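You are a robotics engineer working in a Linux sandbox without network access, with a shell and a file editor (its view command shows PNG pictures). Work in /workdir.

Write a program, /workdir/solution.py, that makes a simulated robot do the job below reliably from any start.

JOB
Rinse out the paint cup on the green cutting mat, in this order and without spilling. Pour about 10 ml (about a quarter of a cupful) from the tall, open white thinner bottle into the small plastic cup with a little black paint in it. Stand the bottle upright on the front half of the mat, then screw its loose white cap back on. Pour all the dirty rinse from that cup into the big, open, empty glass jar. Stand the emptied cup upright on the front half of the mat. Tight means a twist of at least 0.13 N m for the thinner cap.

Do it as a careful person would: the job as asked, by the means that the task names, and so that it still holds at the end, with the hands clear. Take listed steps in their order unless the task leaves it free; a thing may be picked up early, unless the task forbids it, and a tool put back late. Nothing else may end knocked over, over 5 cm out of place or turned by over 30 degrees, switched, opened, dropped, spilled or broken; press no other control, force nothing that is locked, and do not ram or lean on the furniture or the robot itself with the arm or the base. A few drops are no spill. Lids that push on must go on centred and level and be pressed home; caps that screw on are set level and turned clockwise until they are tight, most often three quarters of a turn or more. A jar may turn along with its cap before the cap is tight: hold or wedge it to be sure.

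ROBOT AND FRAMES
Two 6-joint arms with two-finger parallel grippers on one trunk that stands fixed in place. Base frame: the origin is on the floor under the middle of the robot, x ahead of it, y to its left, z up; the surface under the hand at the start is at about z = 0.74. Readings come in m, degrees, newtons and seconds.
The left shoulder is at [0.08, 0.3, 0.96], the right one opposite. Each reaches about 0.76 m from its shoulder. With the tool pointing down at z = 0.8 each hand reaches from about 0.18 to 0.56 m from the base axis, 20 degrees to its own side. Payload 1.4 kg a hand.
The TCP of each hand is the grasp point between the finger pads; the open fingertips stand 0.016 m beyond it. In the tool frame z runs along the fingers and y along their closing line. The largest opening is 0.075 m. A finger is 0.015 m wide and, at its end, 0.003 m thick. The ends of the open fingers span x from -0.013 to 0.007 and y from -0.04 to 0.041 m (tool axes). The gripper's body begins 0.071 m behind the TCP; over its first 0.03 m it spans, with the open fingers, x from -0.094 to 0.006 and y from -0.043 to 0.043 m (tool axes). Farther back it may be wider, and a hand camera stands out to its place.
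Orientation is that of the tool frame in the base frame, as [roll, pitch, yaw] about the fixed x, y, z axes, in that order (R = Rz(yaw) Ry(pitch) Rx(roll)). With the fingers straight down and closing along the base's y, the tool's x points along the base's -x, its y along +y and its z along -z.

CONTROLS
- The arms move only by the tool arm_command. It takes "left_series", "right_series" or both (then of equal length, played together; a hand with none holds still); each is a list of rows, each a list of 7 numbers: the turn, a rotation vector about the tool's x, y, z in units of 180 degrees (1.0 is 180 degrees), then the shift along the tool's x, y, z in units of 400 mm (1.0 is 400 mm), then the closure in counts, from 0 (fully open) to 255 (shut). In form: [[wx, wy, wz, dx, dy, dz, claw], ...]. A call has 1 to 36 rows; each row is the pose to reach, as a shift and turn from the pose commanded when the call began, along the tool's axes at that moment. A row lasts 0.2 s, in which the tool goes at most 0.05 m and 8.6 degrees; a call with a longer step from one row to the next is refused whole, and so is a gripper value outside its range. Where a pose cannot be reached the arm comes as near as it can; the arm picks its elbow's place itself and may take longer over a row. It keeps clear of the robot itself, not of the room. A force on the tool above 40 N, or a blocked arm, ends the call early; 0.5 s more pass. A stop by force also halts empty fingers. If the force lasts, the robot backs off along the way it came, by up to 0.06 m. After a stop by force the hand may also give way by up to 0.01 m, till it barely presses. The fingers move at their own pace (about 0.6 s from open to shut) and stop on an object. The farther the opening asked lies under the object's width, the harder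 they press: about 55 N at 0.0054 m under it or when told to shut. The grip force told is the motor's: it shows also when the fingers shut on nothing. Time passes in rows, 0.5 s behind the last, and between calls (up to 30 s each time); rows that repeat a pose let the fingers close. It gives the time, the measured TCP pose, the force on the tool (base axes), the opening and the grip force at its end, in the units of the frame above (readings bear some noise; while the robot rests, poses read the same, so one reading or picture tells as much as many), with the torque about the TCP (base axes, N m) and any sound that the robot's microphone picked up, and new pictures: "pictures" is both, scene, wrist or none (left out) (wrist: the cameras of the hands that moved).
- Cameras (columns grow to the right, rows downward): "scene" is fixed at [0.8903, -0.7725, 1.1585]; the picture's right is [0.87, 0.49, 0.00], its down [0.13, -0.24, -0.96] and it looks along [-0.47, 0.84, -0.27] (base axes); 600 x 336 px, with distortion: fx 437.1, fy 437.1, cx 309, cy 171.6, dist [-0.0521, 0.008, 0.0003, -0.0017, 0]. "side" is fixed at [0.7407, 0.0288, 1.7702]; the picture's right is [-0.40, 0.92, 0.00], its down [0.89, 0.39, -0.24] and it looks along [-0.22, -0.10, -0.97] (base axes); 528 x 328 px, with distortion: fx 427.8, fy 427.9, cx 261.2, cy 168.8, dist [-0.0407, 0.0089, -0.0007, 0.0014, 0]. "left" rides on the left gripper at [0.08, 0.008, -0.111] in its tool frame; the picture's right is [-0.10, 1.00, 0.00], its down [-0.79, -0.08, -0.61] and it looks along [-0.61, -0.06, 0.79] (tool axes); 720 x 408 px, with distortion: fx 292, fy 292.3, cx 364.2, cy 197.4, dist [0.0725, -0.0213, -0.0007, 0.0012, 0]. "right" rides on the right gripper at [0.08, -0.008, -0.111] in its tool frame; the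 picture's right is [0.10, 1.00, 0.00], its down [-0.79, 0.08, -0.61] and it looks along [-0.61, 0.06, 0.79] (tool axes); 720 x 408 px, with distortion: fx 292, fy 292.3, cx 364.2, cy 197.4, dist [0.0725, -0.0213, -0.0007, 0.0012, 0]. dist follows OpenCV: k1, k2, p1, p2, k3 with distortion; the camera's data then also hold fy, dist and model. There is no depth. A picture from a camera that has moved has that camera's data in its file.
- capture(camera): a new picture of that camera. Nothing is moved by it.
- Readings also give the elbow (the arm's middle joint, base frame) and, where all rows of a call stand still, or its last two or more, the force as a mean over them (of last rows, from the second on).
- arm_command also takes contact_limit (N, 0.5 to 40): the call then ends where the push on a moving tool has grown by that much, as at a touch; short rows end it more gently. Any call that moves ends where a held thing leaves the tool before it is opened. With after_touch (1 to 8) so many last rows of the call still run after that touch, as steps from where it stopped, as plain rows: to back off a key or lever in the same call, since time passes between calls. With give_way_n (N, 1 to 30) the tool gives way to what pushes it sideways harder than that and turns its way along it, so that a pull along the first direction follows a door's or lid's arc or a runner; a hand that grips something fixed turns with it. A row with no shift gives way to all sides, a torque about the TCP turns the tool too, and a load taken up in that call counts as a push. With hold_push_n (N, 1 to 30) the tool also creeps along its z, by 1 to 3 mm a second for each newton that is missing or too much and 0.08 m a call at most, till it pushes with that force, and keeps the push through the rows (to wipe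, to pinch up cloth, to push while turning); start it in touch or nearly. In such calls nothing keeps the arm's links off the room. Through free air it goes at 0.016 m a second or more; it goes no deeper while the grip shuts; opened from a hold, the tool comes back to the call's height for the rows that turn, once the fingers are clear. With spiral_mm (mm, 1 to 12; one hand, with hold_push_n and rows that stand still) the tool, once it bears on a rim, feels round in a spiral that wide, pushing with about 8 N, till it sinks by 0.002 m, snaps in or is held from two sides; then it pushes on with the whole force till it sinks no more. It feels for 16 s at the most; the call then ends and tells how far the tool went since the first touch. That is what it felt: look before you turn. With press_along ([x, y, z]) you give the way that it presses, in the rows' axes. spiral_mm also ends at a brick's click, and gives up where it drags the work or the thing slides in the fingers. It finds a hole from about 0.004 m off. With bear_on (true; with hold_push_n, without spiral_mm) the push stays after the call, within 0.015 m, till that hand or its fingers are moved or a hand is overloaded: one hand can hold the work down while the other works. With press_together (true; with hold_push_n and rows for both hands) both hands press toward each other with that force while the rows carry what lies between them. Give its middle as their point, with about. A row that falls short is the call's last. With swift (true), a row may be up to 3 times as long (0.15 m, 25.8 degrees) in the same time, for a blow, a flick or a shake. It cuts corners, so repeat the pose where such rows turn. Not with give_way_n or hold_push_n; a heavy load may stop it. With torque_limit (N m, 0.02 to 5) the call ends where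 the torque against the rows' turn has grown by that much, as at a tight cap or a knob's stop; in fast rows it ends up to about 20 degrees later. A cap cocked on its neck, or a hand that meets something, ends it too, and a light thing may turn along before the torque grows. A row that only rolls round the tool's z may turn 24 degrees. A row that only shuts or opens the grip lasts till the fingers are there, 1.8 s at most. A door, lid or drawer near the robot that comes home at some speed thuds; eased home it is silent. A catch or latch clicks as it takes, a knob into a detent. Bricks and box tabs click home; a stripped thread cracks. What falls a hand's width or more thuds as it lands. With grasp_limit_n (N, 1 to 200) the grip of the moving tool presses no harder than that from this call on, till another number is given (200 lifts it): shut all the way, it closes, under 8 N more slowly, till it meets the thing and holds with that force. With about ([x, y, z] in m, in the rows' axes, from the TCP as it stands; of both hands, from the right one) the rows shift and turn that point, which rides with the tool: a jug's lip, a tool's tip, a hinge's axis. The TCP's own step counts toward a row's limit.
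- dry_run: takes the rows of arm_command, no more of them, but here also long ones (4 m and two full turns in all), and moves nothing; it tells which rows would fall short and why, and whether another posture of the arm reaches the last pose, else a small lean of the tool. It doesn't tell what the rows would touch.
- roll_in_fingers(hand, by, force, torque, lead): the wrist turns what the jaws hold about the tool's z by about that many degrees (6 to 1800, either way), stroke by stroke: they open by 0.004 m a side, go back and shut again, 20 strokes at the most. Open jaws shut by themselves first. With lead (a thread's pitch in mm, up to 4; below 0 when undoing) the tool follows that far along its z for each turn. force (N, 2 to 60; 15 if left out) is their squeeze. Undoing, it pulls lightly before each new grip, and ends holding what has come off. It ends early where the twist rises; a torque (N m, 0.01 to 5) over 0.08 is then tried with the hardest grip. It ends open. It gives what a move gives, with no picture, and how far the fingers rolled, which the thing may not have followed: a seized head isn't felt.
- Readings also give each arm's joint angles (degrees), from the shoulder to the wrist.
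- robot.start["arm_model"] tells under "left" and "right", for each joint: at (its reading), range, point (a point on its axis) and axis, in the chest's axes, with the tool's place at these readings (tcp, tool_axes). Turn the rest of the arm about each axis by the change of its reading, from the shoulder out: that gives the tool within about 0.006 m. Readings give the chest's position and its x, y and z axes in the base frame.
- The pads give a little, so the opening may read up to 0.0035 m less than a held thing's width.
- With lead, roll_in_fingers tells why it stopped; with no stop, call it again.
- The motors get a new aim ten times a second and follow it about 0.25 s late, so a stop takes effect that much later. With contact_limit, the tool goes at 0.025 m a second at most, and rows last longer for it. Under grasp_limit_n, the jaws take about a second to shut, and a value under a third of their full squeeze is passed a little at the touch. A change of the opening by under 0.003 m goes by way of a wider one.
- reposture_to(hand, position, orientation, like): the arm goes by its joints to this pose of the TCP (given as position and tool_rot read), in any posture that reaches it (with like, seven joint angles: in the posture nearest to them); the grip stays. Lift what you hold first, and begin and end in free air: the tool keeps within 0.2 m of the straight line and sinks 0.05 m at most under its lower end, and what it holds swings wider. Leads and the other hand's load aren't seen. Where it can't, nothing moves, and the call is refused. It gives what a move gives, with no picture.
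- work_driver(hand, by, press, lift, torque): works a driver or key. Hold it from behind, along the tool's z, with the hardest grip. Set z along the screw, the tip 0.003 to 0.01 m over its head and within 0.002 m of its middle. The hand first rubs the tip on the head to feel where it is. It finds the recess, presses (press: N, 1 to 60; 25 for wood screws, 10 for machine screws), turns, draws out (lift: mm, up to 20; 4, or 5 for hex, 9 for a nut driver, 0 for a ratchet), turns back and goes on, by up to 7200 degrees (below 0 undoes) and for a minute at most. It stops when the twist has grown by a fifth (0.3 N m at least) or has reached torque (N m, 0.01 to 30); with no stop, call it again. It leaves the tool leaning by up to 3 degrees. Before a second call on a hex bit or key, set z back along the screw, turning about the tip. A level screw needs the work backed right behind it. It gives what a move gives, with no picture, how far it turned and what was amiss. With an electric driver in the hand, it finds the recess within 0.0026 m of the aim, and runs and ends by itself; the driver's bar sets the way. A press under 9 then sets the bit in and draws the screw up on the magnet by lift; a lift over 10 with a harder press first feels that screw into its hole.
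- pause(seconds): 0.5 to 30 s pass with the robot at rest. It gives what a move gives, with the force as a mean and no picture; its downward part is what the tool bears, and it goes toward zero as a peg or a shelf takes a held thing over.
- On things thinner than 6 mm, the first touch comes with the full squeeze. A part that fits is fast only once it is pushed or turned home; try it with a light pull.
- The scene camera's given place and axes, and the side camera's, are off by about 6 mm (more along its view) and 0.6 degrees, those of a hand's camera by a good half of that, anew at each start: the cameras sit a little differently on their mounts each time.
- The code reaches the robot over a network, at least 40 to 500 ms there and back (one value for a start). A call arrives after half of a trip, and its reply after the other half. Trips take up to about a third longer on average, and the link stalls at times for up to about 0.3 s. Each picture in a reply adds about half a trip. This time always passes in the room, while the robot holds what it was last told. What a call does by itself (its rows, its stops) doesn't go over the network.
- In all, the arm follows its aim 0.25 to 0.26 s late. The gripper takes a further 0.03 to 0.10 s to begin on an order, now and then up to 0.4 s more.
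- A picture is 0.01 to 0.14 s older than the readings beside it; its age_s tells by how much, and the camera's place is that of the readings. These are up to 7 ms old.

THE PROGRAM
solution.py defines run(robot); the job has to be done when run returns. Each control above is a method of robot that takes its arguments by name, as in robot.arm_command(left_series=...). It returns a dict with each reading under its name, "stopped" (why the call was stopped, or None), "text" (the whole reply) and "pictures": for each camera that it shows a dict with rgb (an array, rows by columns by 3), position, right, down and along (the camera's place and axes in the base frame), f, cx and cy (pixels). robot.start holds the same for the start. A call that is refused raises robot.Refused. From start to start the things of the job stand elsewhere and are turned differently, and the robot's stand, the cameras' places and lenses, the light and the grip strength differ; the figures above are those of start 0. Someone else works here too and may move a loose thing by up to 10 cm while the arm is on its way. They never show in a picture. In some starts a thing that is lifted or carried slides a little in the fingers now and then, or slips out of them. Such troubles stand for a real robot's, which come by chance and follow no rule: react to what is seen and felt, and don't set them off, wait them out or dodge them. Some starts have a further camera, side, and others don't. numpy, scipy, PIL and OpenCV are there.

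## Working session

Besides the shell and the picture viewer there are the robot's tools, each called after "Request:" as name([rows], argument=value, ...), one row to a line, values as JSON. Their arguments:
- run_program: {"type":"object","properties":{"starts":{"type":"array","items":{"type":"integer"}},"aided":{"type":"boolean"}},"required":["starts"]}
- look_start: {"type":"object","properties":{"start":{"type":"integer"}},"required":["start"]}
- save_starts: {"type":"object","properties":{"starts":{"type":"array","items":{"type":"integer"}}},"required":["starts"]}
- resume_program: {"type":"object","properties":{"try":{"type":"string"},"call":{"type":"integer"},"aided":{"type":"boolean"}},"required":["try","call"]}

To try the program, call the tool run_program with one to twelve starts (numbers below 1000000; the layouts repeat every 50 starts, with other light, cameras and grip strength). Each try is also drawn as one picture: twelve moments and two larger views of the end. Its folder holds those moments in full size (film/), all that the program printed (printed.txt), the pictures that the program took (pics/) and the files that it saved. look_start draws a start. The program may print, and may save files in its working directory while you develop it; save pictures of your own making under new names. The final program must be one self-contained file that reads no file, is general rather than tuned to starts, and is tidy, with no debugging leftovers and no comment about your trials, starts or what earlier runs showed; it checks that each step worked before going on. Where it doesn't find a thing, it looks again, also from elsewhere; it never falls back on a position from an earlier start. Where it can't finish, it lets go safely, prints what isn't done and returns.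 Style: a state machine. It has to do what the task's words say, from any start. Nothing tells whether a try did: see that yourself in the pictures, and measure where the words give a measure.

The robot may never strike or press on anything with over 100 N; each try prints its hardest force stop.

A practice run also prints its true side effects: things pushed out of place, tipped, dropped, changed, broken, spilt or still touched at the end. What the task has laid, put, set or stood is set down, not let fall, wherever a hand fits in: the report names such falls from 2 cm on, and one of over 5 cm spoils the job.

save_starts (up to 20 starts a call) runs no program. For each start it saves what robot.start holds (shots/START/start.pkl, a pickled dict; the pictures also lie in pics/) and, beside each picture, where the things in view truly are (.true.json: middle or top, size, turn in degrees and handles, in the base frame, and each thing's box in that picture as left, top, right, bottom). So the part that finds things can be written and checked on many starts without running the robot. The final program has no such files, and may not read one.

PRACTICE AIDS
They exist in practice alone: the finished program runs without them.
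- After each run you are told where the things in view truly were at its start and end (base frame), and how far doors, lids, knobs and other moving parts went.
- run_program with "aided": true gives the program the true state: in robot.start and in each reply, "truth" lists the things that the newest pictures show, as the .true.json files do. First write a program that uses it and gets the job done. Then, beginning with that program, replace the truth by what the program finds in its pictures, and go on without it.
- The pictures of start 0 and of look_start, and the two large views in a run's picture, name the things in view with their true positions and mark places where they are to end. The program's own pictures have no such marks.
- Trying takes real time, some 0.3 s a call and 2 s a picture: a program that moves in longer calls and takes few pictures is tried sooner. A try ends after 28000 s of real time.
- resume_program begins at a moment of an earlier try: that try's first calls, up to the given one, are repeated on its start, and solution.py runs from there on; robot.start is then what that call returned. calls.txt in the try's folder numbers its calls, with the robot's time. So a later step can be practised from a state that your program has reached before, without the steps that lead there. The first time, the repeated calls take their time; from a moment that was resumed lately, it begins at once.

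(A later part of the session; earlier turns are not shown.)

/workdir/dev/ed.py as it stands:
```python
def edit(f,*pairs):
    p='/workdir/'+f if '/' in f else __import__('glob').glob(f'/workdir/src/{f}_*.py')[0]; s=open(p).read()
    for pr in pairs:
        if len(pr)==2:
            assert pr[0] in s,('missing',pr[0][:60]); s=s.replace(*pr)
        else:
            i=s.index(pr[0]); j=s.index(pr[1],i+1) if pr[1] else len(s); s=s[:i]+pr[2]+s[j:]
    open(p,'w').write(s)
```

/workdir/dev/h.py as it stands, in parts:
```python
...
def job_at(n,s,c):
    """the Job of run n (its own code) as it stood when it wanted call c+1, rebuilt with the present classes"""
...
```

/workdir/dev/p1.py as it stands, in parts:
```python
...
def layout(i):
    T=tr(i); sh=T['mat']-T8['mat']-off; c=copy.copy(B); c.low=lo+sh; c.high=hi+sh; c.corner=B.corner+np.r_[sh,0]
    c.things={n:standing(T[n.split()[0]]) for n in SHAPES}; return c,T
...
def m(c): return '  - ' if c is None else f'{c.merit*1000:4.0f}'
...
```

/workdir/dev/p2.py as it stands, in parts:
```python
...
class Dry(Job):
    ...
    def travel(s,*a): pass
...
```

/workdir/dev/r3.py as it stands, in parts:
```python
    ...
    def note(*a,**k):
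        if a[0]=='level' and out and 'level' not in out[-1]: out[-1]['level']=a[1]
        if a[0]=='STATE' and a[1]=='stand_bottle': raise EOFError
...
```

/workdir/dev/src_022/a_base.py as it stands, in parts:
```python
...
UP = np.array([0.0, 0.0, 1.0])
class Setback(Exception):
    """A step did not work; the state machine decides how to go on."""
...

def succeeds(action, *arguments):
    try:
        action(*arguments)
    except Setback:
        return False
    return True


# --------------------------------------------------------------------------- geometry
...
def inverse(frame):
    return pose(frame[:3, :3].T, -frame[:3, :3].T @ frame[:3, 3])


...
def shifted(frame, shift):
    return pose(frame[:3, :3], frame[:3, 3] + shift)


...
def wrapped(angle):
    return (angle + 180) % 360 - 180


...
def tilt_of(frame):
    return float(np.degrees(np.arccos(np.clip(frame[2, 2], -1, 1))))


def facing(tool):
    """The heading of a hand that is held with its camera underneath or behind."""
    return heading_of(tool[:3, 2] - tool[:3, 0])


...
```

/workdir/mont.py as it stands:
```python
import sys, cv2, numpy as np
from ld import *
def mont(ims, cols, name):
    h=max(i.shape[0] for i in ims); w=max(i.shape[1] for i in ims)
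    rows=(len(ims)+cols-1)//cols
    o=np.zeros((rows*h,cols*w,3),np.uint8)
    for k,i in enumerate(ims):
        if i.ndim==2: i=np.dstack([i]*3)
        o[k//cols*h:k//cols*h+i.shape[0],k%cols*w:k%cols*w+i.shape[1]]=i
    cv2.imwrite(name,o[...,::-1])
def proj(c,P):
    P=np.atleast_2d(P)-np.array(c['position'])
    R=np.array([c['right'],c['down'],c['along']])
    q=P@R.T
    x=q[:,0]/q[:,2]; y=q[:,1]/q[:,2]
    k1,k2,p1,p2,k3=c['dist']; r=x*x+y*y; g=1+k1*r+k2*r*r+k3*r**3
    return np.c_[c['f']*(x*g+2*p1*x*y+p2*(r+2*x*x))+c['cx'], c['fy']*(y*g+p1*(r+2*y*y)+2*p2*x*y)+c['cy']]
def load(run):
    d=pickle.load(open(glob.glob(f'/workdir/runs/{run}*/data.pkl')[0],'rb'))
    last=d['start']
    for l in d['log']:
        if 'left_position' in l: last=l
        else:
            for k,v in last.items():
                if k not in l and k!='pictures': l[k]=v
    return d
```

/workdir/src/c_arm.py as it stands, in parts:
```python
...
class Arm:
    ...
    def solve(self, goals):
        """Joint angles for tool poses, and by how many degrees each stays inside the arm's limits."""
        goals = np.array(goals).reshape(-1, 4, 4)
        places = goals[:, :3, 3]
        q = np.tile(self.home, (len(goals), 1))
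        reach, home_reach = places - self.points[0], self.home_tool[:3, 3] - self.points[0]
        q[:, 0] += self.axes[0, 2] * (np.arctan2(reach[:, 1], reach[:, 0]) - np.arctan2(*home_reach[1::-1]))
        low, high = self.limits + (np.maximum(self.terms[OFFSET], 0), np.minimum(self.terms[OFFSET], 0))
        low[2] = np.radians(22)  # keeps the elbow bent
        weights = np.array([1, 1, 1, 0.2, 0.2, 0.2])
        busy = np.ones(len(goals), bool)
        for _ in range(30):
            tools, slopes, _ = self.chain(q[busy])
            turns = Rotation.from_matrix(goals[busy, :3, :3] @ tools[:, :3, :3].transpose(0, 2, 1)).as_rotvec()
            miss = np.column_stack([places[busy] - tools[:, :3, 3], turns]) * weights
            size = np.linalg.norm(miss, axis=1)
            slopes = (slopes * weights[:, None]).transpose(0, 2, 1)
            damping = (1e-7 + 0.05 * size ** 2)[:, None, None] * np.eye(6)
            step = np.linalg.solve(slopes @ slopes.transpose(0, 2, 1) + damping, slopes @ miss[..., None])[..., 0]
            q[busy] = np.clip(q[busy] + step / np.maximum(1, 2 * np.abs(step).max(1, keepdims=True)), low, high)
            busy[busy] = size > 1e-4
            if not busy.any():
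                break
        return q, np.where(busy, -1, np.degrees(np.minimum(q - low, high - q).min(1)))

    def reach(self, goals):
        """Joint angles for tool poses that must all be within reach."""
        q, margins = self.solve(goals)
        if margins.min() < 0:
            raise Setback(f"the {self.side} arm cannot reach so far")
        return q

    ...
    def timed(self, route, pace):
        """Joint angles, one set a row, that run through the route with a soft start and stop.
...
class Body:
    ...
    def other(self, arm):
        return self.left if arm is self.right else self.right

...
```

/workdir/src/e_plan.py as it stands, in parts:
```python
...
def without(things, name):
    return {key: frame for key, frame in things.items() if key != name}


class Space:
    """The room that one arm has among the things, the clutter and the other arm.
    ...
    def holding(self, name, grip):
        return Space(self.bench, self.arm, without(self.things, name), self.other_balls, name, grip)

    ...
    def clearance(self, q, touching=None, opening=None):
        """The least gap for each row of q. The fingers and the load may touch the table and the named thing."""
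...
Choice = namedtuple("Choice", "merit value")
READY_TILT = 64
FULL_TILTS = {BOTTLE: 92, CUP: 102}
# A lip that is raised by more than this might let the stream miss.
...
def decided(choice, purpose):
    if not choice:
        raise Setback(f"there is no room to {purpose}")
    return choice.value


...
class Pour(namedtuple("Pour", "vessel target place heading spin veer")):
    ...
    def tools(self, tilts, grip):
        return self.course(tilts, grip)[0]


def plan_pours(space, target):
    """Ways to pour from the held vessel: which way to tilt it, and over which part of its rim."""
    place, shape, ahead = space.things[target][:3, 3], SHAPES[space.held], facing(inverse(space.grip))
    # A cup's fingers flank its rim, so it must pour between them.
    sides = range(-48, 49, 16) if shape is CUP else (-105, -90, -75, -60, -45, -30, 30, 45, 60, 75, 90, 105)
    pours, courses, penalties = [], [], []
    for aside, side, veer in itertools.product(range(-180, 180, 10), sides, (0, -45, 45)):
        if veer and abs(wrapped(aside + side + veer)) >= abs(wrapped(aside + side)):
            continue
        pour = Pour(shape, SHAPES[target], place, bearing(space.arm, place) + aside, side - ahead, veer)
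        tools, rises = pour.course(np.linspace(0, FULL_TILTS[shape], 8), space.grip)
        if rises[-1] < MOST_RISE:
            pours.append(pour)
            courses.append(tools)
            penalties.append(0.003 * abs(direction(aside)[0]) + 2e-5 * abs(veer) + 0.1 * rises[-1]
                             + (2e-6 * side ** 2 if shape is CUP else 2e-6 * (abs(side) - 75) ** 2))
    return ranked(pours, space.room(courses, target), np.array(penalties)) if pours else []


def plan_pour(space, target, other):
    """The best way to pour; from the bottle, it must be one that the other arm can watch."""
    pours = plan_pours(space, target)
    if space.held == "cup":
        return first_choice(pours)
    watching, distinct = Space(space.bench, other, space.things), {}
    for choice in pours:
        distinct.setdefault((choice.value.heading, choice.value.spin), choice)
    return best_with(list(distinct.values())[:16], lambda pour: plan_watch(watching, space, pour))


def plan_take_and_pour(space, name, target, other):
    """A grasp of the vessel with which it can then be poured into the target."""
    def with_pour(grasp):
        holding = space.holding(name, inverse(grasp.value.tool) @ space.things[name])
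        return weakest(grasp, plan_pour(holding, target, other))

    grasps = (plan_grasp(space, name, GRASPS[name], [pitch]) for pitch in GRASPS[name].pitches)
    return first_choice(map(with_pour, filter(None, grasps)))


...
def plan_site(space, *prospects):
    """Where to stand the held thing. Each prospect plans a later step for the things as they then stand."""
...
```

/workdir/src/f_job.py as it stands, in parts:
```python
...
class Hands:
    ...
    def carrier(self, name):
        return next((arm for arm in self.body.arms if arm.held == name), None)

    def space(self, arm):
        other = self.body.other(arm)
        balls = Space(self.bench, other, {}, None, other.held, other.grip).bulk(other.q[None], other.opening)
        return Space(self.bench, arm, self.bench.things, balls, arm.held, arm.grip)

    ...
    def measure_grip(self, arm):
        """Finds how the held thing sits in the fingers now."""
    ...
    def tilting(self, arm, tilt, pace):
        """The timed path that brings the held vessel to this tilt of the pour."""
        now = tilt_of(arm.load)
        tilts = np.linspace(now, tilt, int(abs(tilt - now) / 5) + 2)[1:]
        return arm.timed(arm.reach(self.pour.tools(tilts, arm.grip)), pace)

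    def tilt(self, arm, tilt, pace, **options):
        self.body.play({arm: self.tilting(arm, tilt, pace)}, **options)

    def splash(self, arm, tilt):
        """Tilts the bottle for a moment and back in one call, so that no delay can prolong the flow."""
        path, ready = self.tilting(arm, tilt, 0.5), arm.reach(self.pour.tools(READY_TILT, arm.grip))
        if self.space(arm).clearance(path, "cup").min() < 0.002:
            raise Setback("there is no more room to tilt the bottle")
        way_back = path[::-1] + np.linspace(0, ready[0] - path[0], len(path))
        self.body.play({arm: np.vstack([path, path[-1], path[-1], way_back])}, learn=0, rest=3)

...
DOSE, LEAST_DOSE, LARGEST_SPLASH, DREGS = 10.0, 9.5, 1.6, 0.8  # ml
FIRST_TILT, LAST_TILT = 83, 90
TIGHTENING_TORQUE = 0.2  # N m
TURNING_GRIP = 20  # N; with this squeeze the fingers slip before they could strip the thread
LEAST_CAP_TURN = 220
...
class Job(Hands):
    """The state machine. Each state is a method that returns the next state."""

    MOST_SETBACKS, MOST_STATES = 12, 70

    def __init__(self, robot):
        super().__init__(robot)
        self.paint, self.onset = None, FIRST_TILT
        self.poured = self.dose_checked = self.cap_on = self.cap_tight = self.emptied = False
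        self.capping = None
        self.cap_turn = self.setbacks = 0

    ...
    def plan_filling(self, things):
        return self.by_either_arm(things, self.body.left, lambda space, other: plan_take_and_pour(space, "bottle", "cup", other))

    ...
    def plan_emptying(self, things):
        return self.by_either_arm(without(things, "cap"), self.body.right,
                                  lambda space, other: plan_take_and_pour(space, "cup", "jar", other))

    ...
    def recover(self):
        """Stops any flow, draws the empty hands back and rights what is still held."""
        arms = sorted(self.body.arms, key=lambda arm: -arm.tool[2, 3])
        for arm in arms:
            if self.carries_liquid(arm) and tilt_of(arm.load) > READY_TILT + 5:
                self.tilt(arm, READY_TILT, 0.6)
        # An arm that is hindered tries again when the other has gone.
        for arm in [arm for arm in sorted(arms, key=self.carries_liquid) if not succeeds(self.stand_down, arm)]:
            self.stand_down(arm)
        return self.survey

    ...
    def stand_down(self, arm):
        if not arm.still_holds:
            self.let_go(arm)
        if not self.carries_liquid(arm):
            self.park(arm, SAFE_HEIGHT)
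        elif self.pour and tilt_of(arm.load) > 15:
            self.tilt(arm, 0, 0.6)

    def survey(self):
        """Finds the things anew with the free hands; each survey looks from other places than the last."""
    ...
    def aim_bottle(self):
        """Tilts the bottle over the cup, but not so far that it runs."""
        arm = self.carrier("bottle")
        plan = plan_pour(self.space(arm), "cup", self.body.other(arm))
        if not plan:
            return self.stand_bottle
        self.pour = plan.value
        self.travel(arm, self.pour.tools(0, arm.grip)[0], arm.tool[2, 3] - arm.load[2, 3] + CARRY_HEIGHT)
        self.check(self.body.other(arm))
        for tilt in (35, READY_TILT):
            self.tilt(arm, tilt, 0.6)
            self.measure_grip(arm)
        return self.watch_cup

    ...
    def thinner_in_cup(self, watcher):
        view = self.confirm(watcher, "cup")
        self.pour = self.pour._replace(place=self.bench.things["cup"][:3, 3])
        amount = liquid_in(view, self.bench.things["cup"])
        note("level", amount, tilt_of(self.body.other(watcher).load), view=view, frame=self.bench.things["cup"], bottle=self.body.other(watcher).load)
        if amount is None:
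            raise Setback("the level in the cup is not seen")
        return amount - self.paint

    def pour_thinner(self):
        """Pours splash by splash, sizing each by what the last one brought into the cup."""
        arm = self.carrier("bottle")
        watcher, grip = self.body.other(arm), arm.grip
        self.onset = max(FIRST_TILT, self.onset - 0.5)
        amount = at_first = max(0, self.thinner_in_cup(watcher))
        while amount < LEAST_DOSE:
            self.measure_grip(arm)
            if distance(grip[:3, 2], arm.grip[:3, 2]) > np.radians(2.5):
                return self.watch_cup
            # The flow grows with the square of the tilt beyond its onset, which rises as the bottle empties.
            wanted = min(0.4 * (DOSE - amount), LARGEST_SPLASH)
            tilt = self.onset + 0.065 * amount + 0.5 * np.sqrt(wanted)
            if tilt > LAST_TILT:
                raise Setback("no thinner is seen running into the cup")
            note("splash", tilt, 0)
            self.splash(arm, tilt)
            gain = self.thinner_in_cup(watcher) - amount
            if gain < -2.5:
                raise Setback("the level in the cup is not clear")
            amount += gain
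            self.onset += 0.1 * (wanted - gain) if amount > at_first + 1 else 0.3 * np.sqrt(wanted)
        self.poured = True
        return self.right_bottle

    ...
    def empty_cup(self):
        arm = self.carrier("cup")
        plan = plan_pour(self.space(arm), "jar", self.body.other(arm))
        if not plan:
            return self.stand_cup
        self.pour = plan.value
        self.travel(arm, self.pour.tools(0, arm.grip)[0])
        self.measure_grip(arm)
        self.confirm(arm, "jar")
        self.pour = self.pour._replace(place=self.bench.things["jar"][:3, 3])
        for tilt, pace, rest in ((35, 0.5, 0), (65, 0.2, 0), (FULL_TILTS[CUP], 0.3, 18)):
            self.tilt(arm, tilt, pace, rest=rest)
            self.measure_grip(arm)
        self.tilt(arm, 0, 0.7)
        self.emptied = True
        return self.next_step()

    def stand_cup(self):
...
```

```bash
cd /workdir && cut -c1-170 runs/026_start421/log.txt | head -170; cat runs/026_start421/printed.txt
```

```text
0 c0 STATE first_survey 0.41
1 c4 things bottle [592.9 -16.6] cap [539.5 -89.7] cup [472.0 148.6] spare cup [476.4 -4.0] jar [395.2 -144.3]
2 c8 STATE measure_paint 9.48
3 c11 confirm cup True 0.92 [0.15 0.21 0.07]
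4 c13 left 3.57
5 c13 STATE take_bottle 9.89
6 c16 confirm bottle True 0.77 [0.02 -0.24 0.53]
7 c19 confirm bottle False 0.71 [0.3 -0.0 1.1]
8 c21 settle [0.2 -0.8 1.6] [-0.00 -0.32 0.13]
9 c22 confirm bottle False 0.72 [-0.48 0.32 0.90]
10 c23 grasped bottle 59.80
11 c26 grip bottle 0.71 59.80 [-1.4 0.4 0.8 -0.1 -0.4 0.3] [0.71 0.71 0.55 0.43 0.35 0.38 0.40]
12 c27 STATE aim_bottle 31.67
13 c33 grip bottle 0.72 59.80 [-0.05 0.29 -0.14 -0.02 -0.04 0.06] [0.72 0.72 0.72 0.48 0.41 0.40 0.38]
14 c36 grip bottle 0.82 59.80 [0.11 -0.07 -0.24 0.00 0.13 -0.01] [0.82 0.82 0.82 0.55 0.47 0.44 0.42]
15 c36 STATE watch_cup 33.45
16 c36 pour 137.44 -59.97 18.19 10.61 3.57
17 c38 STATE pour_thinner 33.91
18 c39 confirm cup True 0.92 [0.01 0.18 0.06]
19 c39 level 4.05 64.08
20 c40 grip bottle 0.82 59.80 [-0.05 -0.01 0.06 0.00 -0.04 -0.01] [0.82 0.82 0.82 0.54 0.47 0.44 0.40]
21 c40 splash 83.66 0
22 c43 confirm cup True 0.92 [-0.09 -0.04 0.06]
23 c43 level 2.01 64.73
24 c44 grip bottle 0.82 59.80 [-0.31 0.00 -0.03 -0.00 -0.04 0.01] [0.82 0.82 0.82 0.54 0.48 0.44 0.40]
25 c44 splash 83.91 0
26 c47 confirm cup True 0.92 [0.14 -0.10 0.07]
27 c47 level 3.97 64.42
28 c48 grip bottle 0.81 59.50 [-0.4 -0.1 1.8 0.0 -1.5 -0.1] [0.81 0.81 0.81 0.56 0.49 0.44 0.44]
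29 c48 splash 84.42 0
30 c51 confirm cup True 0.93 [-0.12 0.17 0.10]
31 c51 level 2.78 64.41
32 c52 grip bottle 0.82 59.50 [-0.30 -0.05 -0.01 -0.01 -0.12 0.01] [0.82 0.82 0.82 0.57 0.49 0.44 0.39]
33 c52 splash 84.72 0
34 c55 confirm cup True 0.93 [0.02 -0.03 0.09]
35 c55 level 3.33 64.36
36 c56 grip bottle 0.82 59.50 [-0.03 -0.05 -0.01 0.00 -0.02 -0.01] [0.82 0.82 0.82 0.56 0.49 0.44 0.42]
37 c56 splash 85.13 0
38 c59 confirm cup True 0.93 [-0.14 0.04 0.08]
39 c59 level 3.02 64.80
40 c60 grip bottle 0.79 58.80 [-0.6 0.8 2.5 -0.2 -2.5 0.5] [0.79 0.80 0.80 0.57 0.46 0.45 0.41]
41 c60 STATE watch_cup 35.75
42 c60 pour 137.44 -59.79 22.43 24.28 3.57
43 c60 STATE right_bottle 36.21
44 c65 grip bottle 0.66 58.80 [-0.30 0.06 0.43 -0.02 -0.20 0.06] [0.66 0.66 0.66 0.53 0.43 0.41 0.41]
45 c65 STATE aim_bottle 36.42
46 c71 grip bottle 0.69 58.80 [0.14 0.03 -0.39 -0.01 0.06 0.02] [0.69 0.69 0.69 0.47 0.43 0.44 0.41]
47 c74 grip bottle 0.81 58.80 [0.55 -0.14 -0.48 0.05 0.16 -0.12] [0.81 0.81 0.81 0.55 0.48 0.47 0.47]
48 c74 STATE watch_cup 43.37
49 c74 pour 137.47 -45.04 22.41 8.40 3.57
50 c76 STATE pour_thinner 43.82
51 c77 confirm cup True 0.93 [0.25 0.07 0.08]
52 c77 level 2.47 64.37
53 c78 grip bottle 0.81 58.80 [-0.03 0.03 0.13 0.01 -0.05 -0.02] [0.81 0.81 0.81 0.52 0.48 0.48 0.42]
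54 c78 splash 85.03 0
55 c81 confirm cup True 0.93 [0.01 0.07 0.08]
56 c81 level 4.62 64.67
57 c82 grip bottle 0.81 58.80 [-0.09 -0.05 0.14 -0.00 -0.02 0.00] [0.81 0.81 0.81 0.52 0.47 0.48 0.45]
58 c82 splash 85.15 0
59 c85 confirm cup True 0.93 [-0.03 0.00 0.07]
60 c85 level 4.95 64.44
61 c86 grip bottle 0.82 58.80 [-1.3 -0.2 3.6 0.1 -2.0 -0.1] [0.82 0.82 0.82 0.51 0.53 0.45 0.46]
62 c86 splash 85.30 0
63 c89 confirm cup True 0.93 [0.07 -0.01 0.08]
64 c89 level 4.29 64.46
65 c90 grip bottle 0.82 58.60 [-1.7 -0.6 3.8 0.1 -2.2 -0.3] [0.82 0.82 0.82 0.57 0.52 0.46 0.46]
66 c90 STATE watch_cup 45.15
67 c90 pour 137.47 -45.23 26.63 17.34 3.57
68 c92 STATE pour_thinner 45.62
69 c93 confirm cup True 0.93 [-0.01 -0.12 0.08]
70 c93 level 4.38 63.06
71 c94 grip bottle 0.82 58.60 [-0.15 0.01 0.19 -0.01 -0.14 0.01] [0.82 0.82 0.82 0.52 0.52 0.45 0.45]
72 c94 splash 85.14 0
73 c97 confirm cup True 0.93 [-0.06 0.05 0.08]
74 c97 level 4.13 64.20
75 c98 grip bottle 0.82 58.60 [-3.2 0.1 6.9 -0.0 -3.8 0.0] [0.82 0.82 0.82 0.57 0.53 0.52 0.41]
76 c98 STATE watch_cup 46.28
77 c98 pour 137.47 -45.21 30.55 21.34 3.57
78 c100 STATE pour_thinner 46.74
79 c101 confirm cup True 0.92 [-0.02 0.17 0.07]
80 c101 level 4.29 61.59
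81 c102 grip bottle 0.82 58.60 [-0.24 0.03 0.32 -0.00 -0.22 0.01] [0.82 0.82 0.82 0.55 0.54 0.53 0.44]
82 c102 splash 85.02 0
83 c105 confirm cup True 0.92 [-0.06 0.05 0.08]
84 c105 level 3.81 64.24
85 c106 grip bottle 0.83 58.60 [-0.09 -0.02 0.07 -0.01 -0.05 0.02] [0.83 0.83 0.83 0.53 0.54 0.50 0.48]
86 c106 splash 85.37 0
87 c109 confirm cup True 0.92 [-0.03 -0.03 0.07]
88 c109 level 4.79 64.44
89 c110 grip bottle 0.83 58.60 [0.00 -0.03 0.07 0.01 0.01 -0.02] [0.83 0.83 0.83 0.56 0.53 0.50 0.48]
90 c110 splash 85.81 0
91 c113 confirm cup True 0.91 [-0.06 -0.01 0.07]
92 c113 level 6.21 64.46
93 c114 grip bottle 0.83 58.60 [-3.7 0.1 6.9 -0.0 -4.0 0.1] [0.83 0.83 0.83 0.56 0.54 0.48 0.44]
94 c114 STATE watch_cup 48.09
95 c114 pour 137.47 -45.20 34.85 25.02 3.57
96 c114 STATE right_bottle 48.55
97 c119 grip bottle 0.62 58.60 [-0.7 2.0 0.7 -0.6 -0.4 0.8] [0.62 0.62 0.62 0.41 0.35 0.36 0.35]
98 c119 STATE aim_bottle 48.76
99 c125 grip bottle 0.82 58.60 [0.3 -1.9 -0.4 0.5 0.1 -0.8] [0.82 0.82 0.82 0.53 0.54 0.49 0.45]
100 c125 SETBACK the right arm cannot reach so far
101 c125 STATE recover 50.00
102 c127 STATE survey 50.02
103 c136 things cap [540.1 -89.8] cup [471.8 149.1] spare cup [476.4 -3.7] jar [395.0 -143.7]
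104 c136 STATE aim_bottle 55.95
105 c136 STATE stand_bottle 56.53
106 c137 site bottle [524.0 96.0]
107 c140 grip bottle 0.72 58.60 [-0.77 0.06 0.84 -0.02 -0.48 0.03] [0.72 0.72 0.72 0.53 0.44 0.39 0.36]
108 c142 down [1.1 -0.7 9.8] 0.13 [-1.6 0.0 0.1]
109 c144 down [2.8 0.8 0.7] 0.58 [0.70 0.20 0.60]
110 c146 down [2.7 1.0 -0.5] 0.62 [-1.2 -2.1 1.5]
111 c150 confirm bottle True 0.67 [0.02 -0.60 0.31]
112 c152 STATE take_bottle 80.44
113 c155 confirm bottle True 0.73 [-0.36 -0.38 0.39]
114 c158 confirm bottle False 0.66 [0.49 0.60 0.26]
115 c160 settle [-0.5 0.5 2.4] [0.41 -0.11 -0.31]
116 c161 confirm bottle False 0.68 [-1.4 -0.1 -0.7]
117 c162 grasped bottle 58.80
118 c165 grip bottle 0.55 58.30 [34.9 -1.6 -3.1 0.2 2.5 -0.6] [0.36 0.43 0.37 0.38 0.35 0.55 0.31]
119 c167 grip bottle 0.55 58.30 [0.16 0.16 -0.32 -0.02 0.13 0.08] [0.55 0.55 0.34 0.34 0.32 0.30 0.26]
120 c168 STATE aim_bottle 102.56
121 c174 grip bottle 0.57 57.60 [0.7 0.1 2.1 -0.0 -2.8 0.0] [0.57 0.58 0.58 0.37 0.33 0.30 0.29]
122 c177 grip bottle 0.66 57.60 [-17.8 -0.9 38.8 -0.1 -17.9 -0.5] [0.32 0.31 0.66 0.39 0.29 0.30 0.27]
123 c177 STATE watch_cup 106.23
124 c177 pour 127.48 -30.07 35.92 24.47 3.57
125 c177 STATE right_bottle 106.61
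126 c177 SETBACK the right arm cannot reach so far
127 c177 STATE recover 106.62
128 c177 SETBACK the right arm cannot reach so far
129 c177 STATE recover 106.64
130 c177 SETBACK the right arm cannot reach so far
131 c177 STATE recover 106.66
132 c177 SETBACK the right arm cannot reach so far
133 c177 STATE recover 106.68
134 c177 SETBACK the right arm cannot reach so far
135 c177 STATE recover 106.70
136 c177 SETBACK the right arm cannot reach so far
137 c177 STATE recover 106.72
138 c177 SETBACK the right arm cannot reach so far
139 c177 STATE recover 106.74
140 c177 SETBACK the right arm cannot reach so far
141 c177 STATE recover 106.76
142 c177 SETBACK the right arm cannot reach so far
143 c177 STATE recover 106.78
144 c177 SETBACK the right arm cannot reach so far
145 c177 STATE recover 106.80
146 c177 SETBACK the right arm cannot reach so far
147 c178 site bottle [524.0 96.0]
148 c181 grip bottle 0.62 57.60 [-0.64 -0.02 0.44 -0.01 -0.54 -0.00] [0.62 0.62 0.40 0.38 0.43 0.38 0.43]
149 c183 down [-2.3 -1.6 9.0] 0.33 [2.4 1.4 0.5]
150 c185 down [-0.00 0.09 0.43] 0.13 [-0.10 -0.60 0.40]
151 c187 down [1.4 1.2 -0.4] 0.26 [0.0 1.0 2.2]
152 c191 confirm bottle False 0.70 [-0.28 0.06 0.11]
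aim_bottle: the right arm cannot reach so far
right_bottle: the right arm cannot reach so far
recover: the right arm cannot reach so far
recover: the right arm cannot reach so far
recover: the right arm cannot reach so far
recover: the right arm cannot reach so far
recover: the right arm cannot reach so far
recover: the right arm cannot reach so far
recover: the right arm cannot reach so far
recover: the right arm cannot reach so far
recover: the right arm cannot reach so far
recover: the right arm cannot reach so far
Not done: pouring the thinner, standing the bottle, screwing the cap on, emptying the cup, standing the cup
```

```bash
cd /workdir && cat > dev/g1.py <<'E'
import glob,re,numpy as np
for f in sorted(glob.glob('runs/0[12][0-9]_start*/log.txt')):
    if int(f[5:8])<19: continue
    out=[];state=''
    for l in open(f):
        w=l.split()
        if len(w)>3 and w[2]=='STATE': state=w[3]
        if len(w)>3 and w[2]=='grip':
            v=np.array(re.search(r'\[(.*?)\]',l).group(1).split(),float)
            if np.linalg.norm(v[:3])>2.5 or np.linalg.norm(v[3:])>(1.4 if w[3]=='bottle' else 3): out.append(f"{state}:{w[3]}({w[4]}) {np.linalg.norm(v[:3]):.0f}mm/{np.linalg.norm(v[3:]):.0f}")
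        if 'SETBACK' in l and ('left the' in l or 'slipped' in l): out.append(state+' OUT')
    if out: print(f[5:-8],'; '.join(out))
E
python3 dev/g1.py
```

```text
022_start105 take_cup:cup(0.72) 3mm/0; stand_cup:cup(0.82) 5mm/6
022_start116 pour_thinner:bottle(0.69) 5mm/2; pour_thinner:bottle(0.73) 6mm/3; pour_thinner:bottle(0.67) 4mm/2; pour_thinner:bottle(0.60) 10mm/5; pour_thinner:bottle(0.73) 8mm/4; steady_bottle:cap(0.62) 2mm/3; empty_cup:cup(0.71) 3mm/0
022_start138 pour_thinner:bottle(0.80) 3mm/2; empty_cup:cup(0.49) 5mm/8
022_start204 pour_thinner:bottle(0.59) 8mm/5; pour_thinner:bottle(0.67) 6mm/3; pour_thinner:bottle(0.67) 8mm/4; pour_thinner:bottle(0.66) 9mm/4; stand_cup:cup(0.82) 5mm/1
025_start120 empty_cup:cup(0.71) 3mm/1
025_start204 aim_bottle:bottle(0.61) 3mm/2; right_bottle:bottle(0.55) 5mm/2; empty_cup:cup(0.53) 3mm/4
025_start213 pour_thinner:bottle(0.63) 7mm/4; take_cap:cap(0.72) 1mm/3
025_start301 empty_cup:cup(0.59) 3mm/1; empty_cup:cup(0.79) 4mm/5
025_start305 pour_thinner:bottle(0.69) 4mm/2; steady_bottle:cap(0.67) 3mm/2
025_start309 empty_cup:cup(0.59) 3mm/1; stand_cup:cup(0.70) 6mm/6
025_start312 take_cup:cup(0.68) 3mm/0
025_start324 pour_thinner:bottle(0.79) 5mm/3; stand_bottle:bottle(0.43) 6mm/3; steady_bottle:cap(0.69) 1mm/3
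026_start400 pour_thinner:bottle(0.66) 7mm/3; pour_thinner:bottle(0.73) 6mm/3; pour_thinner:bottle(0.73) 6mm/3; pour_thinner:bottle(0.57) 4mm/2; stand_cup:cup(0.71) 4mm/5
026_start406 stand_bottle:bottle(0.44) 3mm/1
026_start411 pour_thinner:bottle(0.68) 5mm/2; pour_thinner:bottle(0.72) 4mm/2; pour_thinner:bottle(0.74) 6mm/3; aim_bottle:bottle(0.67) 5mm/0; pour_thinner:bottle(0.70) 4mm/2; right_bottle:bottle(0.63) 26mm/12; empty_cup:cup(0.70) 4mm/4; stand_cup:cup(0.70) 4mm/4
026_start421 pour_thinner:bottle(0.81) 2mm/2; pour_thinner:bottle(0.79) 3mm/3; pour_thinner:bottle(0.82) 4mm/2; pour_thinner:bottle(0.82) 4mm/2; pour_thinner:bottle(0.82) 8mm/4; pour_thinner:bottle(0.83) 8mm/4; take_bottle:bottle(0.55) 35mm/3; aim_bottle:bottle(0.57) 2mm/3; aim_bottle:bottle(0.66) 43mm/18
026_start433 take_bottle:bottle(0.65) 3mm/1; aim_bottle:bottle(0.64) 3mm/1; pour_thinner:bottle(0.75) 2mm/2; right_bottle:bottle(0.65) 2mm/2; take_cup:cup(0.59) 3mm/1; empty_cup:cup(0.56) 3mm/1; empty_cup:cup(0.76) 3mm/1
026_start7 aim_bottle:bottle(0.71) 1mm/2; empty_cup:cup(0.72) 3mm/4; empty_cup:cup(0.70) 4mm/5
026_start8 take_bottle:bottle(0.58) 12mm/1; take_bottle OUT; right_bottle:bottle(0.57) 3mm/2; empty_cup:cup(0.64) 3mm/0
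```

```bash
cd /workdir/dev && cat > t.py <<'E'
from h import *
for c in (125,177):
    j=job_at(26,421,c); arm=j.carrier('bottle'); print(c,j.pour[2:],tilt_of(arm.load),inverse(arm.grip)[2,3],tilt_of(inverse(arm.grip))-90)
    t=np.arange(0,93,4.); q,m=arm.solve(j.pour.tools(t,arm.grip))
    for a,b,c_ in zip(t,q,m): print(a,np.degrees(b).round(0),round(c_,1))
E
timeout 550 python3 t.py
```

```text
125 (array([0.47199521, 0.14929882, 0.        ]), 137.48057042353227, -90.42716228167522, -45) 35.14674009196062 0.10446215839188246 35.206080666186025
0.0 [ 43.  41.  82.   4.  74. -11.] 59.8
4.0 [ 43.  42.  77.  11.  74. -16.] 55.1
8.0 [ 43.  44.  72.  18.  73. -21.] 50.1
12.0 [ 43.  46.  67.  25.  74. -25.] 44.9
16.0 [ 43.  48.  61.  32.  74. -30.] 39.3
20.0 [ 43.  51.  56.  38.  75. -35.] 33.5
24.0 [ 43.  53.  50.  44.  77. -39.] 27.5
28.0 [ 43.  57.  43.  49.  79. -44.] 21.3
32.0 [ 43.  60.  37.  55.  80. -48.] 14.7
36.0 [ 44.  64.  29.  60.  83. -52.] 7.4
40.0 [ 44.  69.  22.  65.  85. -56.] -1.0
44.0 [ 45.  71.  22.  65.  87. -60.] -1.0
48.0 [ 45.  72.  22.  63.  90. -64.] -1.0
52.0 [ 46.  71.  25.  60.  93. -68.] 2.8
56.0 [ 46.  71.  29.  56.  95. -72.] 7.4
60.0 [ 47.  71.  33.  52.  98. -76.] 10.6
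64.0 [ 48.  71.  35.  50. 102. -77.] 13.1
68.0 [ 49.  71.  37.  47. 106. -77.] 15.1
72.0 [ 50.  72.  39.  45. 110. -78.] 16.7
76.0 [ 50.  73.  40.  42. 114. -79.] 17.9
80.0 [ 51.  73.  40.  41. 118. -80.] 18.3
84.0 [ 52.  74.  40.  40. 122. -82.] 18.2
88.0 [ 53.  74.  40.  40. 126. -83.] 18.2
92.0 [ 54.  75.  40.  39. 130. -84.] 18.2
177 (array([0.47182347, 0.14907867, 0.        ]), 127.47848158169319, -61.6865692096498, 0) 49.6239634857501 0.13630373486238828 35.91994440975168
0.0 [ 38.  70.  22.  58.  45. -44.] -1.0
4.0 [ 39.  70.  22.  62.  49. -46.] -1.0
8.0 [ 40.  73.  22.  67.  53. -48.] -1.0
12.0 [ 40.  73.  22.  70.  56. -49.] -1.0
16.0 [ 41.  74.  22.  71.  60. -51.] -1.0
20.0 [ 42.  74.  22.  73.  64. -52.] -1.0
24.0 [ 43.  74.  22.  74.  68. -53.] -1.0
28.0 [ 44.  75.  22.  75.  72. -55.] -1.0
32.0 [ 45.  75.  22.  76.  76. -56.] -1.0
36.0 [ 46.  76.  22.  76.  80. -57.] -1.0
40.0 [ 47.  77.  22.  76.  84. -58.] -1.0
44.0 [ 48.  78.  22.  75.  88. -59.] -1.0
48.0 [ 48.  79.  22.  74.  92. -60.] -1.0
52.0 [ 49.  81.  22.  73.  96. -60.] -1.0
56.0 [ 50.  82.  22.  71. 100. -61.] -1.0
60.0 [ 51.  84.  22.  71. 103. -62.] -1.0
64.0 [ 52.  86.  22.  70. 107. -62.] -1.0
68.0 [ 53.  88.  22.  70. 111. -63.] -1.0
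72.0 [ 54.  90.  22.  69. 115. -64.] -1.0
76.0 [ 54.  91.  22.  70. 119. -65.] -1.0
80.0 [ 55.  92.  22.  70. 123. -66.] -1.0
84.0 [ 56.  94.  22.  71. 127. -67.] -1.0
88.0 [ 56.  95.  22.  71. 130. -68.] -1.0
92.0 [ 57.  96.  22.  70. 134. -69.] -1.0
```

```bash
cd /workdir && grep -n "BOTTLE\|^CUP\|^CAP\|^JAR\|^NECK\|^SHAPES" src/b_vision.py src/d_world.py | head -20; cat dev/p1.py | head -60; cat dev/p2.py
```

```text
src/b_vision.py:247:BOTTLE_BODY = [(30.3, 5), (30.3, 137), (29, 143), (26.2, 149), (21.5, 154), (14.3, 159), (12.9, 164)]
src/b_vision.py:249:BOTTLE = Shape(BOTTLE_BODY + [(12.5, 178)], FOOT_AND_LABEL + [(12.3, 178.3, 0, 180, CREASE)], 0.003)
src/b_vision.py:250:CAPPED_BOTTLE = Shape(BOTTLE_BODY + [(14, 164.8), (15.2, 165.6), (15.2, 182)],
src/b_vision.py:252:NECK = Shape([(12.6, 163), (12.4, 177)],
src/b_vision.py:254:CAP = Shape([(15.2, 0), (15.2, 16)], [(15.1, 0, 0, 80, BORDER), (15, 16, 0, 80, CREASE), (15, 16.2, 95, 180, BORDER)],
src/b_vision.py:256:CUP = Shape([(15.9, 0), (22.2, 38)], [(15.6, 0, 0, 70, BORDER), (22.5, 37.9, 0, 180, LINE)], 0.002)
src/b_vision.py:257:JAR_PROFILE, JAR_FOOT = [(34.2, 4), (34.2, 70), (32.3, 76), (29.5, 83), (28.3, 92)], (33.8, 2.7, 0, 70, BORDER)
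src/b_vision.py:258:JAR = Shape(JAR_PROFILE, [JAR_FOOT, (27.5, 92, 0, 180, LINE)], 0.004)
src/b_vision.py:259:JAR_FROM_THE_SIDE = Shape(JAR_PROFILE, [JAR_FOOT], 0.004)
src/d_world.py:3:SHAPES = {"bottle": BOTTLE, "cap": CAP, "cup": CUP, "spare cup": CUP, "jar": JAR}
src/d_world.py:4:OTHER_LOOKS = {"bottle": [CAPPED_BOTTLE], "jar": [JAR_FROM_THE_SIDE]}
src/d_world.py:6:EVIDENCE = {BOTTLE: (0.3, 0.42), CAP: (0.65, 0.58), CUP: (0.35, 0.55), JAR: (0.3, 0.48)}
src/d_world.py:35:    opaque = shape in (BOTTLE, CAP)
src/d_world.py:154:        for shape in (BOTTLE, CAP, CUP, JAR):
from h import *
import copy
def survey2(i):
    d=pickle.load(open(f'/workdir/runs/007_start{i}/data.pkl','rb')); b=Body(Fake(d['start'])); views=[]
    for arm in b.arms:
        arm.mount=fit_mount([r['pictures'][arm.side] for r in d['replies']],inverse(arm.chain(arm.reading[None],True)[0][0])@View(d['start']['pictures'][arm.side]).pose)
        for r in d['replies']: arm.read(r); views.append(b.look(arm,r['pictures'][arm.side]))
    return b,views
b,views=survey2(8); T8=tr(8); lo,hi=mat_bounds(views)
B=Bench(lo,hi); B.take_stock(views,list(SHAPES)); B.map_clutter(views); off=B.things['cup'][:2,3]-T8['cup']
def layout(i):
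    T=tr(i); sh=T['mat']-T8['mat']-off; c=copy.copy(B); c.low=lo+sh; c.high=hi+sh; c.corner=B.corner+np.r_[sh,0]
    c.things={n:standing(T[n.split()[0]]) for n in SHAPES}; return c,T
for a in b.arms: a.terms[:]=0; a.reading=a.home
def m(c): return '  - ' if c is None else f'{c.merit*1000:4.0f}'
if __name__=='__main__':
  for i in range(0,50,4):
    c,T=layout(i); t=time.time(); L,R=(Space(c,a,c.things) for a in b.arms)
    if i<3:
        for a in b.arms: p=rest_pose(a,np.r_[T['mat'],0]); q,mg=a.solve(p); print(p[:3,3].round(2),np.degrees(q).round(),mg)
    g=plan_take_and_pour(L,'bottle','cup',b.right); H=L.holding('bottle',inverse(g.value.tool)@c.things['bottle'])
    p=plan_pour(H,'cup',b.right).value; w=plan_watch(Space(c,b.right,H.things),H,p)
    if w: ray=c.things['cup'][:3,3]+0.012*UP-(w.value@b.right.mount)[:3,3]
    print(i,T['mat'],'bottle',m(g),round(tilt_of(g.value.tool)-90),round(g.value.tool[2,3],3),round(p.heading),round(wrapped(p.spin+heading_of(g.value.tool[:3,2]))),'watch',m(w),w and (round(float(np.linalg.norm(ray)),2),round(np.degrees(np.arcsin(-unit(ray)[2]))),round(heading_of(ray))),round(time.time()-t,1),flush=True)
from p1 import *
import sys
class Dry(Job):
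    """the state machine with perfect skills"""
    def __init__(s,c):
        s.body=b; s.bench=c; s.out=[]; s.paint=3; s.poured=s.dose_checked=s.cap_on=s.cap_tight=s.emptied=False; s.setbacks=0
        for a in b.arms: a.held=None; s.park(a)
    def park(s,a,h=0): a.reading=a.solve(rest_pose(a,s.bench.middle))[0][0]
    def say(s,n,p,arm=None): s.out.append(f'{n} {arm.side[0] if arm else ""}{m(p).strip()}')
    def by_either_arm(s,*a): s.last=r=super().by_either_arm(*a); return r
    def take(s,r,name):
        s.say('take '+name,s.last,r.arm); a=r.arm; a.reading=a.solve(shifted(r.tool,0.05*UP))[0][0]; a.held=name; a.grip=inverse(r.tool)@s.bench.things.pop(name)
    def put_down(s,a,*pros):
        p=plan_site(s.space(a),*pros); ok=bool(p); p=p or plan_site(s.space(a)); f=decided(p,'stand')
        s.say(f'site{"" if ok else "!"}{((f[:2,3]-s.bench.middle[:2])*1000).round().astype(int)}',p); s.bench.things[a.held]=standing(f[:3,3]); a.held=None; s.park(a)
    def aim_bottle(s):
        a=s.carrier('bottle'); p=plan_pour(s.space(a),'cup',b.other(a)); s.poured=bool(p); s.say('pour',p); return s.stand_bottle
    def check_paint_cup(s): return 13
    def travel(s,*a): pass
    def grasp(s,*a): pass
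    def find_neck(s): s.out.append(f'pitch {s.capping.pitch:.0f} hold z{s.capping.hold.tool[2,3]*1000:.0f}')
    def set_cap_on(s): s.capping.arm.held=None; s.park(s.capping.arm); s.cap_on=s.cap_tight=True; return s.next_step()
    def empty_cup(s):
        a=s.carrier('cup'); p=plan_pour(s.space(a),'jar',b.other(a)); s.emptied=bool(p); s.say('empty',p); return s.stand_cup
    def inspect(s): return None
def chain(i,move=None,seed=0):
    c,T=layout(i); j=Dry(c); t=time.time()
    if move:
        rng=np.random.default_rng(i*7+len(move)+1000*seed)
        for _ in range(200):
            p=c.things[move][:3,3]+rng.uniform(0.04,0.1)*direction(rng.uniform(0,360))
            sp=Space(c,b.left,{k:v for k,v in c.things.items() if k!=move})
            if min(sp.gaps(np.array([p,p+0.03*UP])))>SHAPES[move].radius+0.015 and np.all(p[:2]>c.low+SHAPES[move].radius) and np.all(p[:2]<c.high-SHAPES[move].radius): break
        j.out.append(f'{move} {((p-c.things[move][:3,3])[:2]*1000).round()}'); c.things[move]=standing(p)
    st=j.next_step()
    try:
        for _ in range(20):
            st=st()
            if st is None: break
    except Setback as e: j.out.append(str(e))
    print(i,'FAIL' if st else 'ok  ',' | '.join(j.out),round(time.time()-t),flush=True)
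if __name__=='__main__':
    for mv in sys.argv[1].split(','):
        for i in eval(sys.argv[2]): chain(i,None if mv=='none' else mv)
```

```bash
cd /workdir && cp -r src dev/src_026 && cd dev && cat > x.py <<'E'
from ed import edit
edit('a',('''def succeeds(action, *arguments):
    try:
        action(*arguments)
    except Setback:
''','''def succeeds(action, *arguments):
    """Tells whether there was a way to do the action."""
    try:
        action(*arguments)
    except Stop:
        raise
    except Setback:
'''))
edit('c',('''        return q, np.where(busy, -1, np.degrees(np.minimum(q - low, high - q).min(1)))
''','''        margins = np.degrees(np.minimum(q - low, high - q))
        margins[:, 2] /= 2  # a nearly straight elbow has little reach to spare
        return q, np.where(busy, -1, margins.min(1))
'''))
edit('e',('''READY_TILT = 64
''','''RECEIVERS = {"bottle": "cup", "cup": "jar"}
READY_TILT = 64
'''),
('def plan_pours(space, target):','def plan_pours(space):'),
('''    place, shape, ahead = space.things[target]''','''    target = RECEIVERS[space.held]
    place, shape, ahead = space.things[target]'''),
('def plan_pour(space, target, other):','def plan_pour(space, other):'),
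('plan_pours(space, target)','plan_pours(space)'),
('def plan_take_and_pour(space, name, target, other):','def plan_take_and_pour(space, name, other):'),
('can then be poured into the target.','can then be poured.'),
('plan_pour(holding, target, other)','plan_pour(holding, other)'))
edit('f',
('plan_take_and_pour(space, "bottle", "cup", other)','plan_take_and_pour(space, "bottle", other)'),
('plan_take_and_pour(space, "cup", "jar", other)','plan_take_and_pour(space, "cup", other)'),
('plan_pour(self.space(arm), "jar", self.body.other(arm))','plan_pour(self.space(arm), self.body.other(arm))'),
('''        plan = plan_pour(self.space(arm), "cup", self.body.other(arm))
''','''        hand = inverse(arm.grip)
        firm = hand[2, 3] < HIGHEST_GRIP and tilt_of(hand) - 90 < STEEPEST_GRIP
        plan = firm and plan_pour(self.space(arm), self.body.other(arm))
'''),
('''"""Tilts the bottle over the cup, but not so far that it runs."""''','''"""Tilts the bottle over the cup, but not so far that it runs. If it has slid far, it is taken anew."""'''),
('''FIRST_TILT, LAST_TILT = 83, 90
''','''FIRST_TILT, LAST_TILT = 83, 90
HIGHEST_GRIP, STEEPEST_GRIP = 0.128, 32  # on the bottle
'''),
('''        return arm.timed(arm.reach(self.pour.tools(tilts, arm.grip)), pace)
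''','''        path = arm.timed(arm.reach(self.pour.tools(tilts, arm.grip)), pace)
        gaps = self.space(arm).clearance(path, RECEIVERS[arm.held])
        note("tilting", tilt, gaps.min() * 1000)
        if gaps.min() < min(0.001, gaps[0] - 0.001):
            raise Setback(f"there is no room to tilt the {arm.held}")
        return path
'''),
('''        if self.space(arm).clearance(path, "cup").min() < 0.002:
            raise Setback("there is no more room to tilt the bottle")
''',''),
('''    def splash(self''','''    def right(self, arm):
        """Brings the held vessel upright: the way it was tilted or, if its grip no longer allows that, any free way."""
        if not succeeds(self.tilt, arm, 0, 0.6):
            site = decided(plan_site(self.space(arm)), f"right the {arm.held}")
            self.travel(arm, shifted(site, 0.03 * UP) @ inverse(arm.grip))

    def splash(self'''),
('''                self.tilt(arm, READY_TILT, 0.6)
        # An arm''','''                succeeds(self.tilt, arm, READY_TILT, 0.6)
        # An arm'''),
('''tilt_of(arm.load) > 15:
            self.tilt(arm, 0, 0.6)''','''tilt_of(arm.load) > 15:
            self.right(arm)'''),
('''        self.tilt(arm, 0, 0.6)
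        self.measure_grip(arm)
''','''        self.right(arm)
        self.measure_grip(arm)
'''),
('''        self.tilt(arm, 0, 0.7)
        self.emptied = True
''','''        self.emptied = True
        self.right(arm)
'''),
('''        self.pour = plan.value
        self.travel(arm, self.pour.tools(0, arm.grip)[0], arm''','''        self.pour, self.onset = plan.value, max(FIRST_TILT, self.onset - 0.5)
        self.travel(arm, self.pour.tools(0, arm.grip)[0], arm'''),
('''        self.onset = max(FIRST_TILT, self.onset - 0.5)
        amount = at_first = max(0, self.thinner_in_cup(watcher))''','''        amount = at_first = self.thinner_in_cup(watcher)'''),
('return amount - self.paint\n','return max(0.0, amount - self.paint)\n'),
('MOST_SETBACKS, MOST_STATES = 12, 70','MOST_SETBACKS, MOST_STATES = 12, 100'),
)
edit('dev/p1.py',("'bottle','cup',b.right","'bottle',b.right"),("plan_pour(H,'cup',b.right)","plan_pour(H,b.right)"))
edit('dev/p2.py',("s.space(a),'cup',b","s.space(a),b"),("s.space(a),'jar',b","s.space(a),b"))
E
python3 x.py && cat > p3.py <<'E'
from p1 import *
import sys
def fine(H,p):
    t=np.linspace(0,FULL_TILTS[p.vessel],40); q,mg=H.arm.solve(p.tools(t,H.grip)); return f'fine {H.clearance(q,RECEIVERS[H.held]).min()*1000:.0f} mg {mg.min():.0f}'
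j=Job.__new__(Job); j.body=b
for i in eval(sys.argv[1]):
    c,T=layout(i); j.bench=c; t=time.time(); out=[]
    for name,pl in (('bottle',j.plan_filling),('cup',j.plan_emptying)):
        th=c.things if name=='bottle' else without(c.things,'bottle')
        g=pl(th)
        if not g: out.append(name+' none'); continue
        a=g.value.arm; H=Space(c,a,th if name=='bottle' else without(th,'cap')).holding(name,inverse(g.value.tool)@c.things[name]); p=plan_pour(H,b.other(a)).value
        out.append(f'{name} {a.side[0]}{m(g)} p{tilt_of(g.value.tool)-90:.0f} s{wrapped(p.spin+facing(g.value.tool)):.0f} {fine(H,p)}')
    print(i,' | '.join(out),round(time.time()-t),flush=True)
E
(OMP_NUM_THREADS=1 timeout 560 python3 p3.py "range(0,50,2)" > /tmp/a.txt 2>&1 &  OMP_NUM_THREADS=1 timeout 560 python3 p3.py "range(1,50,2)" > /tmp/b.txt 2>&1; wait); sort -n /tmp/a.txt /tmp/b.txt
```

```text
0 bottle r  17 p12 s-60 fine 18 mg 23 | cup r  24 p42 s-16 fine 67 mg 18 38
1 bottle l  20 p18 s60 fine 24 mg 15 | cup r  18 p50 s-16 fine 47 mg 22 6
2 bottle l  20 p18 s60 fine 23 mg 15 | cup l  19 p42 s-48 fine 53 mg 20 17
3 bottle l  15 p18 s60 fine 29 mg 15 | cup r  22 p42 s-16 fine 67 mg 22 44
4 bottle l  20 p18 s60 fine 37 mg 15 | cup r  23 p50 s-16 fine 47 mg 22 8
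5 bottle l  18 p18 s60 fine 30 mg 22 | cup r  24 p50 s-16 fine 28 mg 22 5
6 bottle l  20 p18 s60 fine 23 mg 15 | cup l  19 p42 s48 fine 62 mg 17 18
7 bottle r  16 p18 s-45 fine 16 mg 11 | cup r  24 p50 s-16 fine 62 mg 17 29
8 bottle l  18 p18 s60 fine 34 mg 18 | cup r  24 p50 s16 fine 62 mg 24 6
9 bottle l  18 p18 s60 fine 36 mg 15 | cup r  24 p50 s16 fine 47 mg 21 8
10 bottle l  20 p18 s60 fine 23 mg 14 | cup r  17 p50 s-16 fine 39 mg 21 14
11 bottle l  16 p12 s75 fine 25 mg 16 | cup l  13 p42 s48 fine 62 mg 9 38
12 bottle l  19 p18 s60 fine 25 mg 21 | cup r  15 p60 s0 fine 51 mg 16 8
13 bottle l  20 p18 s60 fine 25 mg 19 | cup r  23 p50 s-16 fine 42 mg 20 3
14 bottle l  18 p18 s60 fine 34 mg 19 | cup r  22 p50 s-16 fine 62 mg 18 6
15 bottle l  17 p18 s60 fine 27 mg 15 | cup r  18 p50 s-16 fine 30 mg 14 46
16 bottle l  20 p18 s60 fine 23 mg 15 | cup r  12 p42 s-16 fine 22 mg 23 18
17 bottle l  20 p18 s60 fine 25 mg 20 | cup r  24 p50 s-16 fine 49 mg 25 3
18 bottle l  20 p18 s60 fine 23 mg 15 | cup l  19 p42 s48 fine 62 mg 17 18
19 bottle l  19 p12 s45 fine 31 mg 18 | cup r  12 p50 s0 fine 19 mg 24 24
20 bottle l  18 p18 s60 fine 28 mg 15 | cup r  23 p50 s-16 fine 54 mg 18 3
21 bottle r  20 p18 s-60 fine 32 mg 27 | cup r  24 p50 s-16 fine 46 mg 25 29
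22 bottle r  18 p18 s-60 fine 28 mg 27 | cup r  23 p50 s-16 fine 59 mg 23 30
23 bottle l  15 p18 s60 fine 22 mg 22 | cup l  18 p42 s48 fine 62 mg 12 50
24 bottle r  20 p18 s-60 fine 31 mg 23 | cup r  24 p42 s16 fine 39 mg 23 30
25 bottle r  18 p18 s-60 fine 35 mg 24 | cup r  24 p42 s-16 fine 37 mg 23 32
26 bottle l  17 p18 s60 fine 27 mg 15 | cup r  19 p50 s16 fine 43 mg 20 47
27 bottle l  11 p18 s60 fine 27 mg 15 | cup l  16 p42 s48 fine 62 mg 11 43
28 bottle l  20 p18 s60 fine 27 mg 21 | cup r  23 p50 s-16 fine 42 mg 20 4
29 bottle l  11 p18 s60 fine 25 mg 15 | cup r   7 p42 s-16 fine 19 mg 24 44
30 bottle l  20 p18 s60 fine 22 mg 15 | cup r  19 p50 s16 fine 51 mg 20 11
31 bottle l  16 p18 s60 fine 34 mg 15 | cup r  21 p50 s16 fine 62 mg 15 41
32 bottle l  20 p18 s60 fine 23 mg 15 | cup l  19 p42 s-48 fine 48 mg 18 20
33 bottle r  20 p18 s-60 fine 28 mg 26 | cup r  22 p50 s-16 fine 25 mg 22 30
34 bottle r  18 p18 s-60 fine 32 mg 26 | cup r  22 p50 s16 fine 55 mg 22 30
35 bottle l  13 p18 s60 fine 22 mg 22 | cup l  19 p42 s-48 fine 43 mg 14 45
36 bottle r  19 p18 s-60 fine 26 mg 26 | cup r  22 p50 s0 fine 28 mg 18 29
38 bottle l  18 p18 s60 fine 22 mg 15 | cup r  21 p42 s-16 fine 21 mg 22 43
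40 bottle r  16 p12 s-45 fine 20 mg 15 | cup r  24 p42 s-16 fine 31 mg 26 42
42 bottle l  20 p18 s60 fine 23 mg 15 | cup l  19 p42 s-48 fine 53 mg 14 19
44 bottle r  18 p18 s-60 fine 35 mg 28 | cup r  24 p50 s16 fine 62 mg 24 29
46 bottle l  20 p18 s60 fine 27 mg 21 | cup r  24 p50 s-16 fine 62 mg 25 3
48 bottle l  18 p18 s60 fine 38 mg 15 | cup r  24 p50 s0 fine 31 mg 23 9
```

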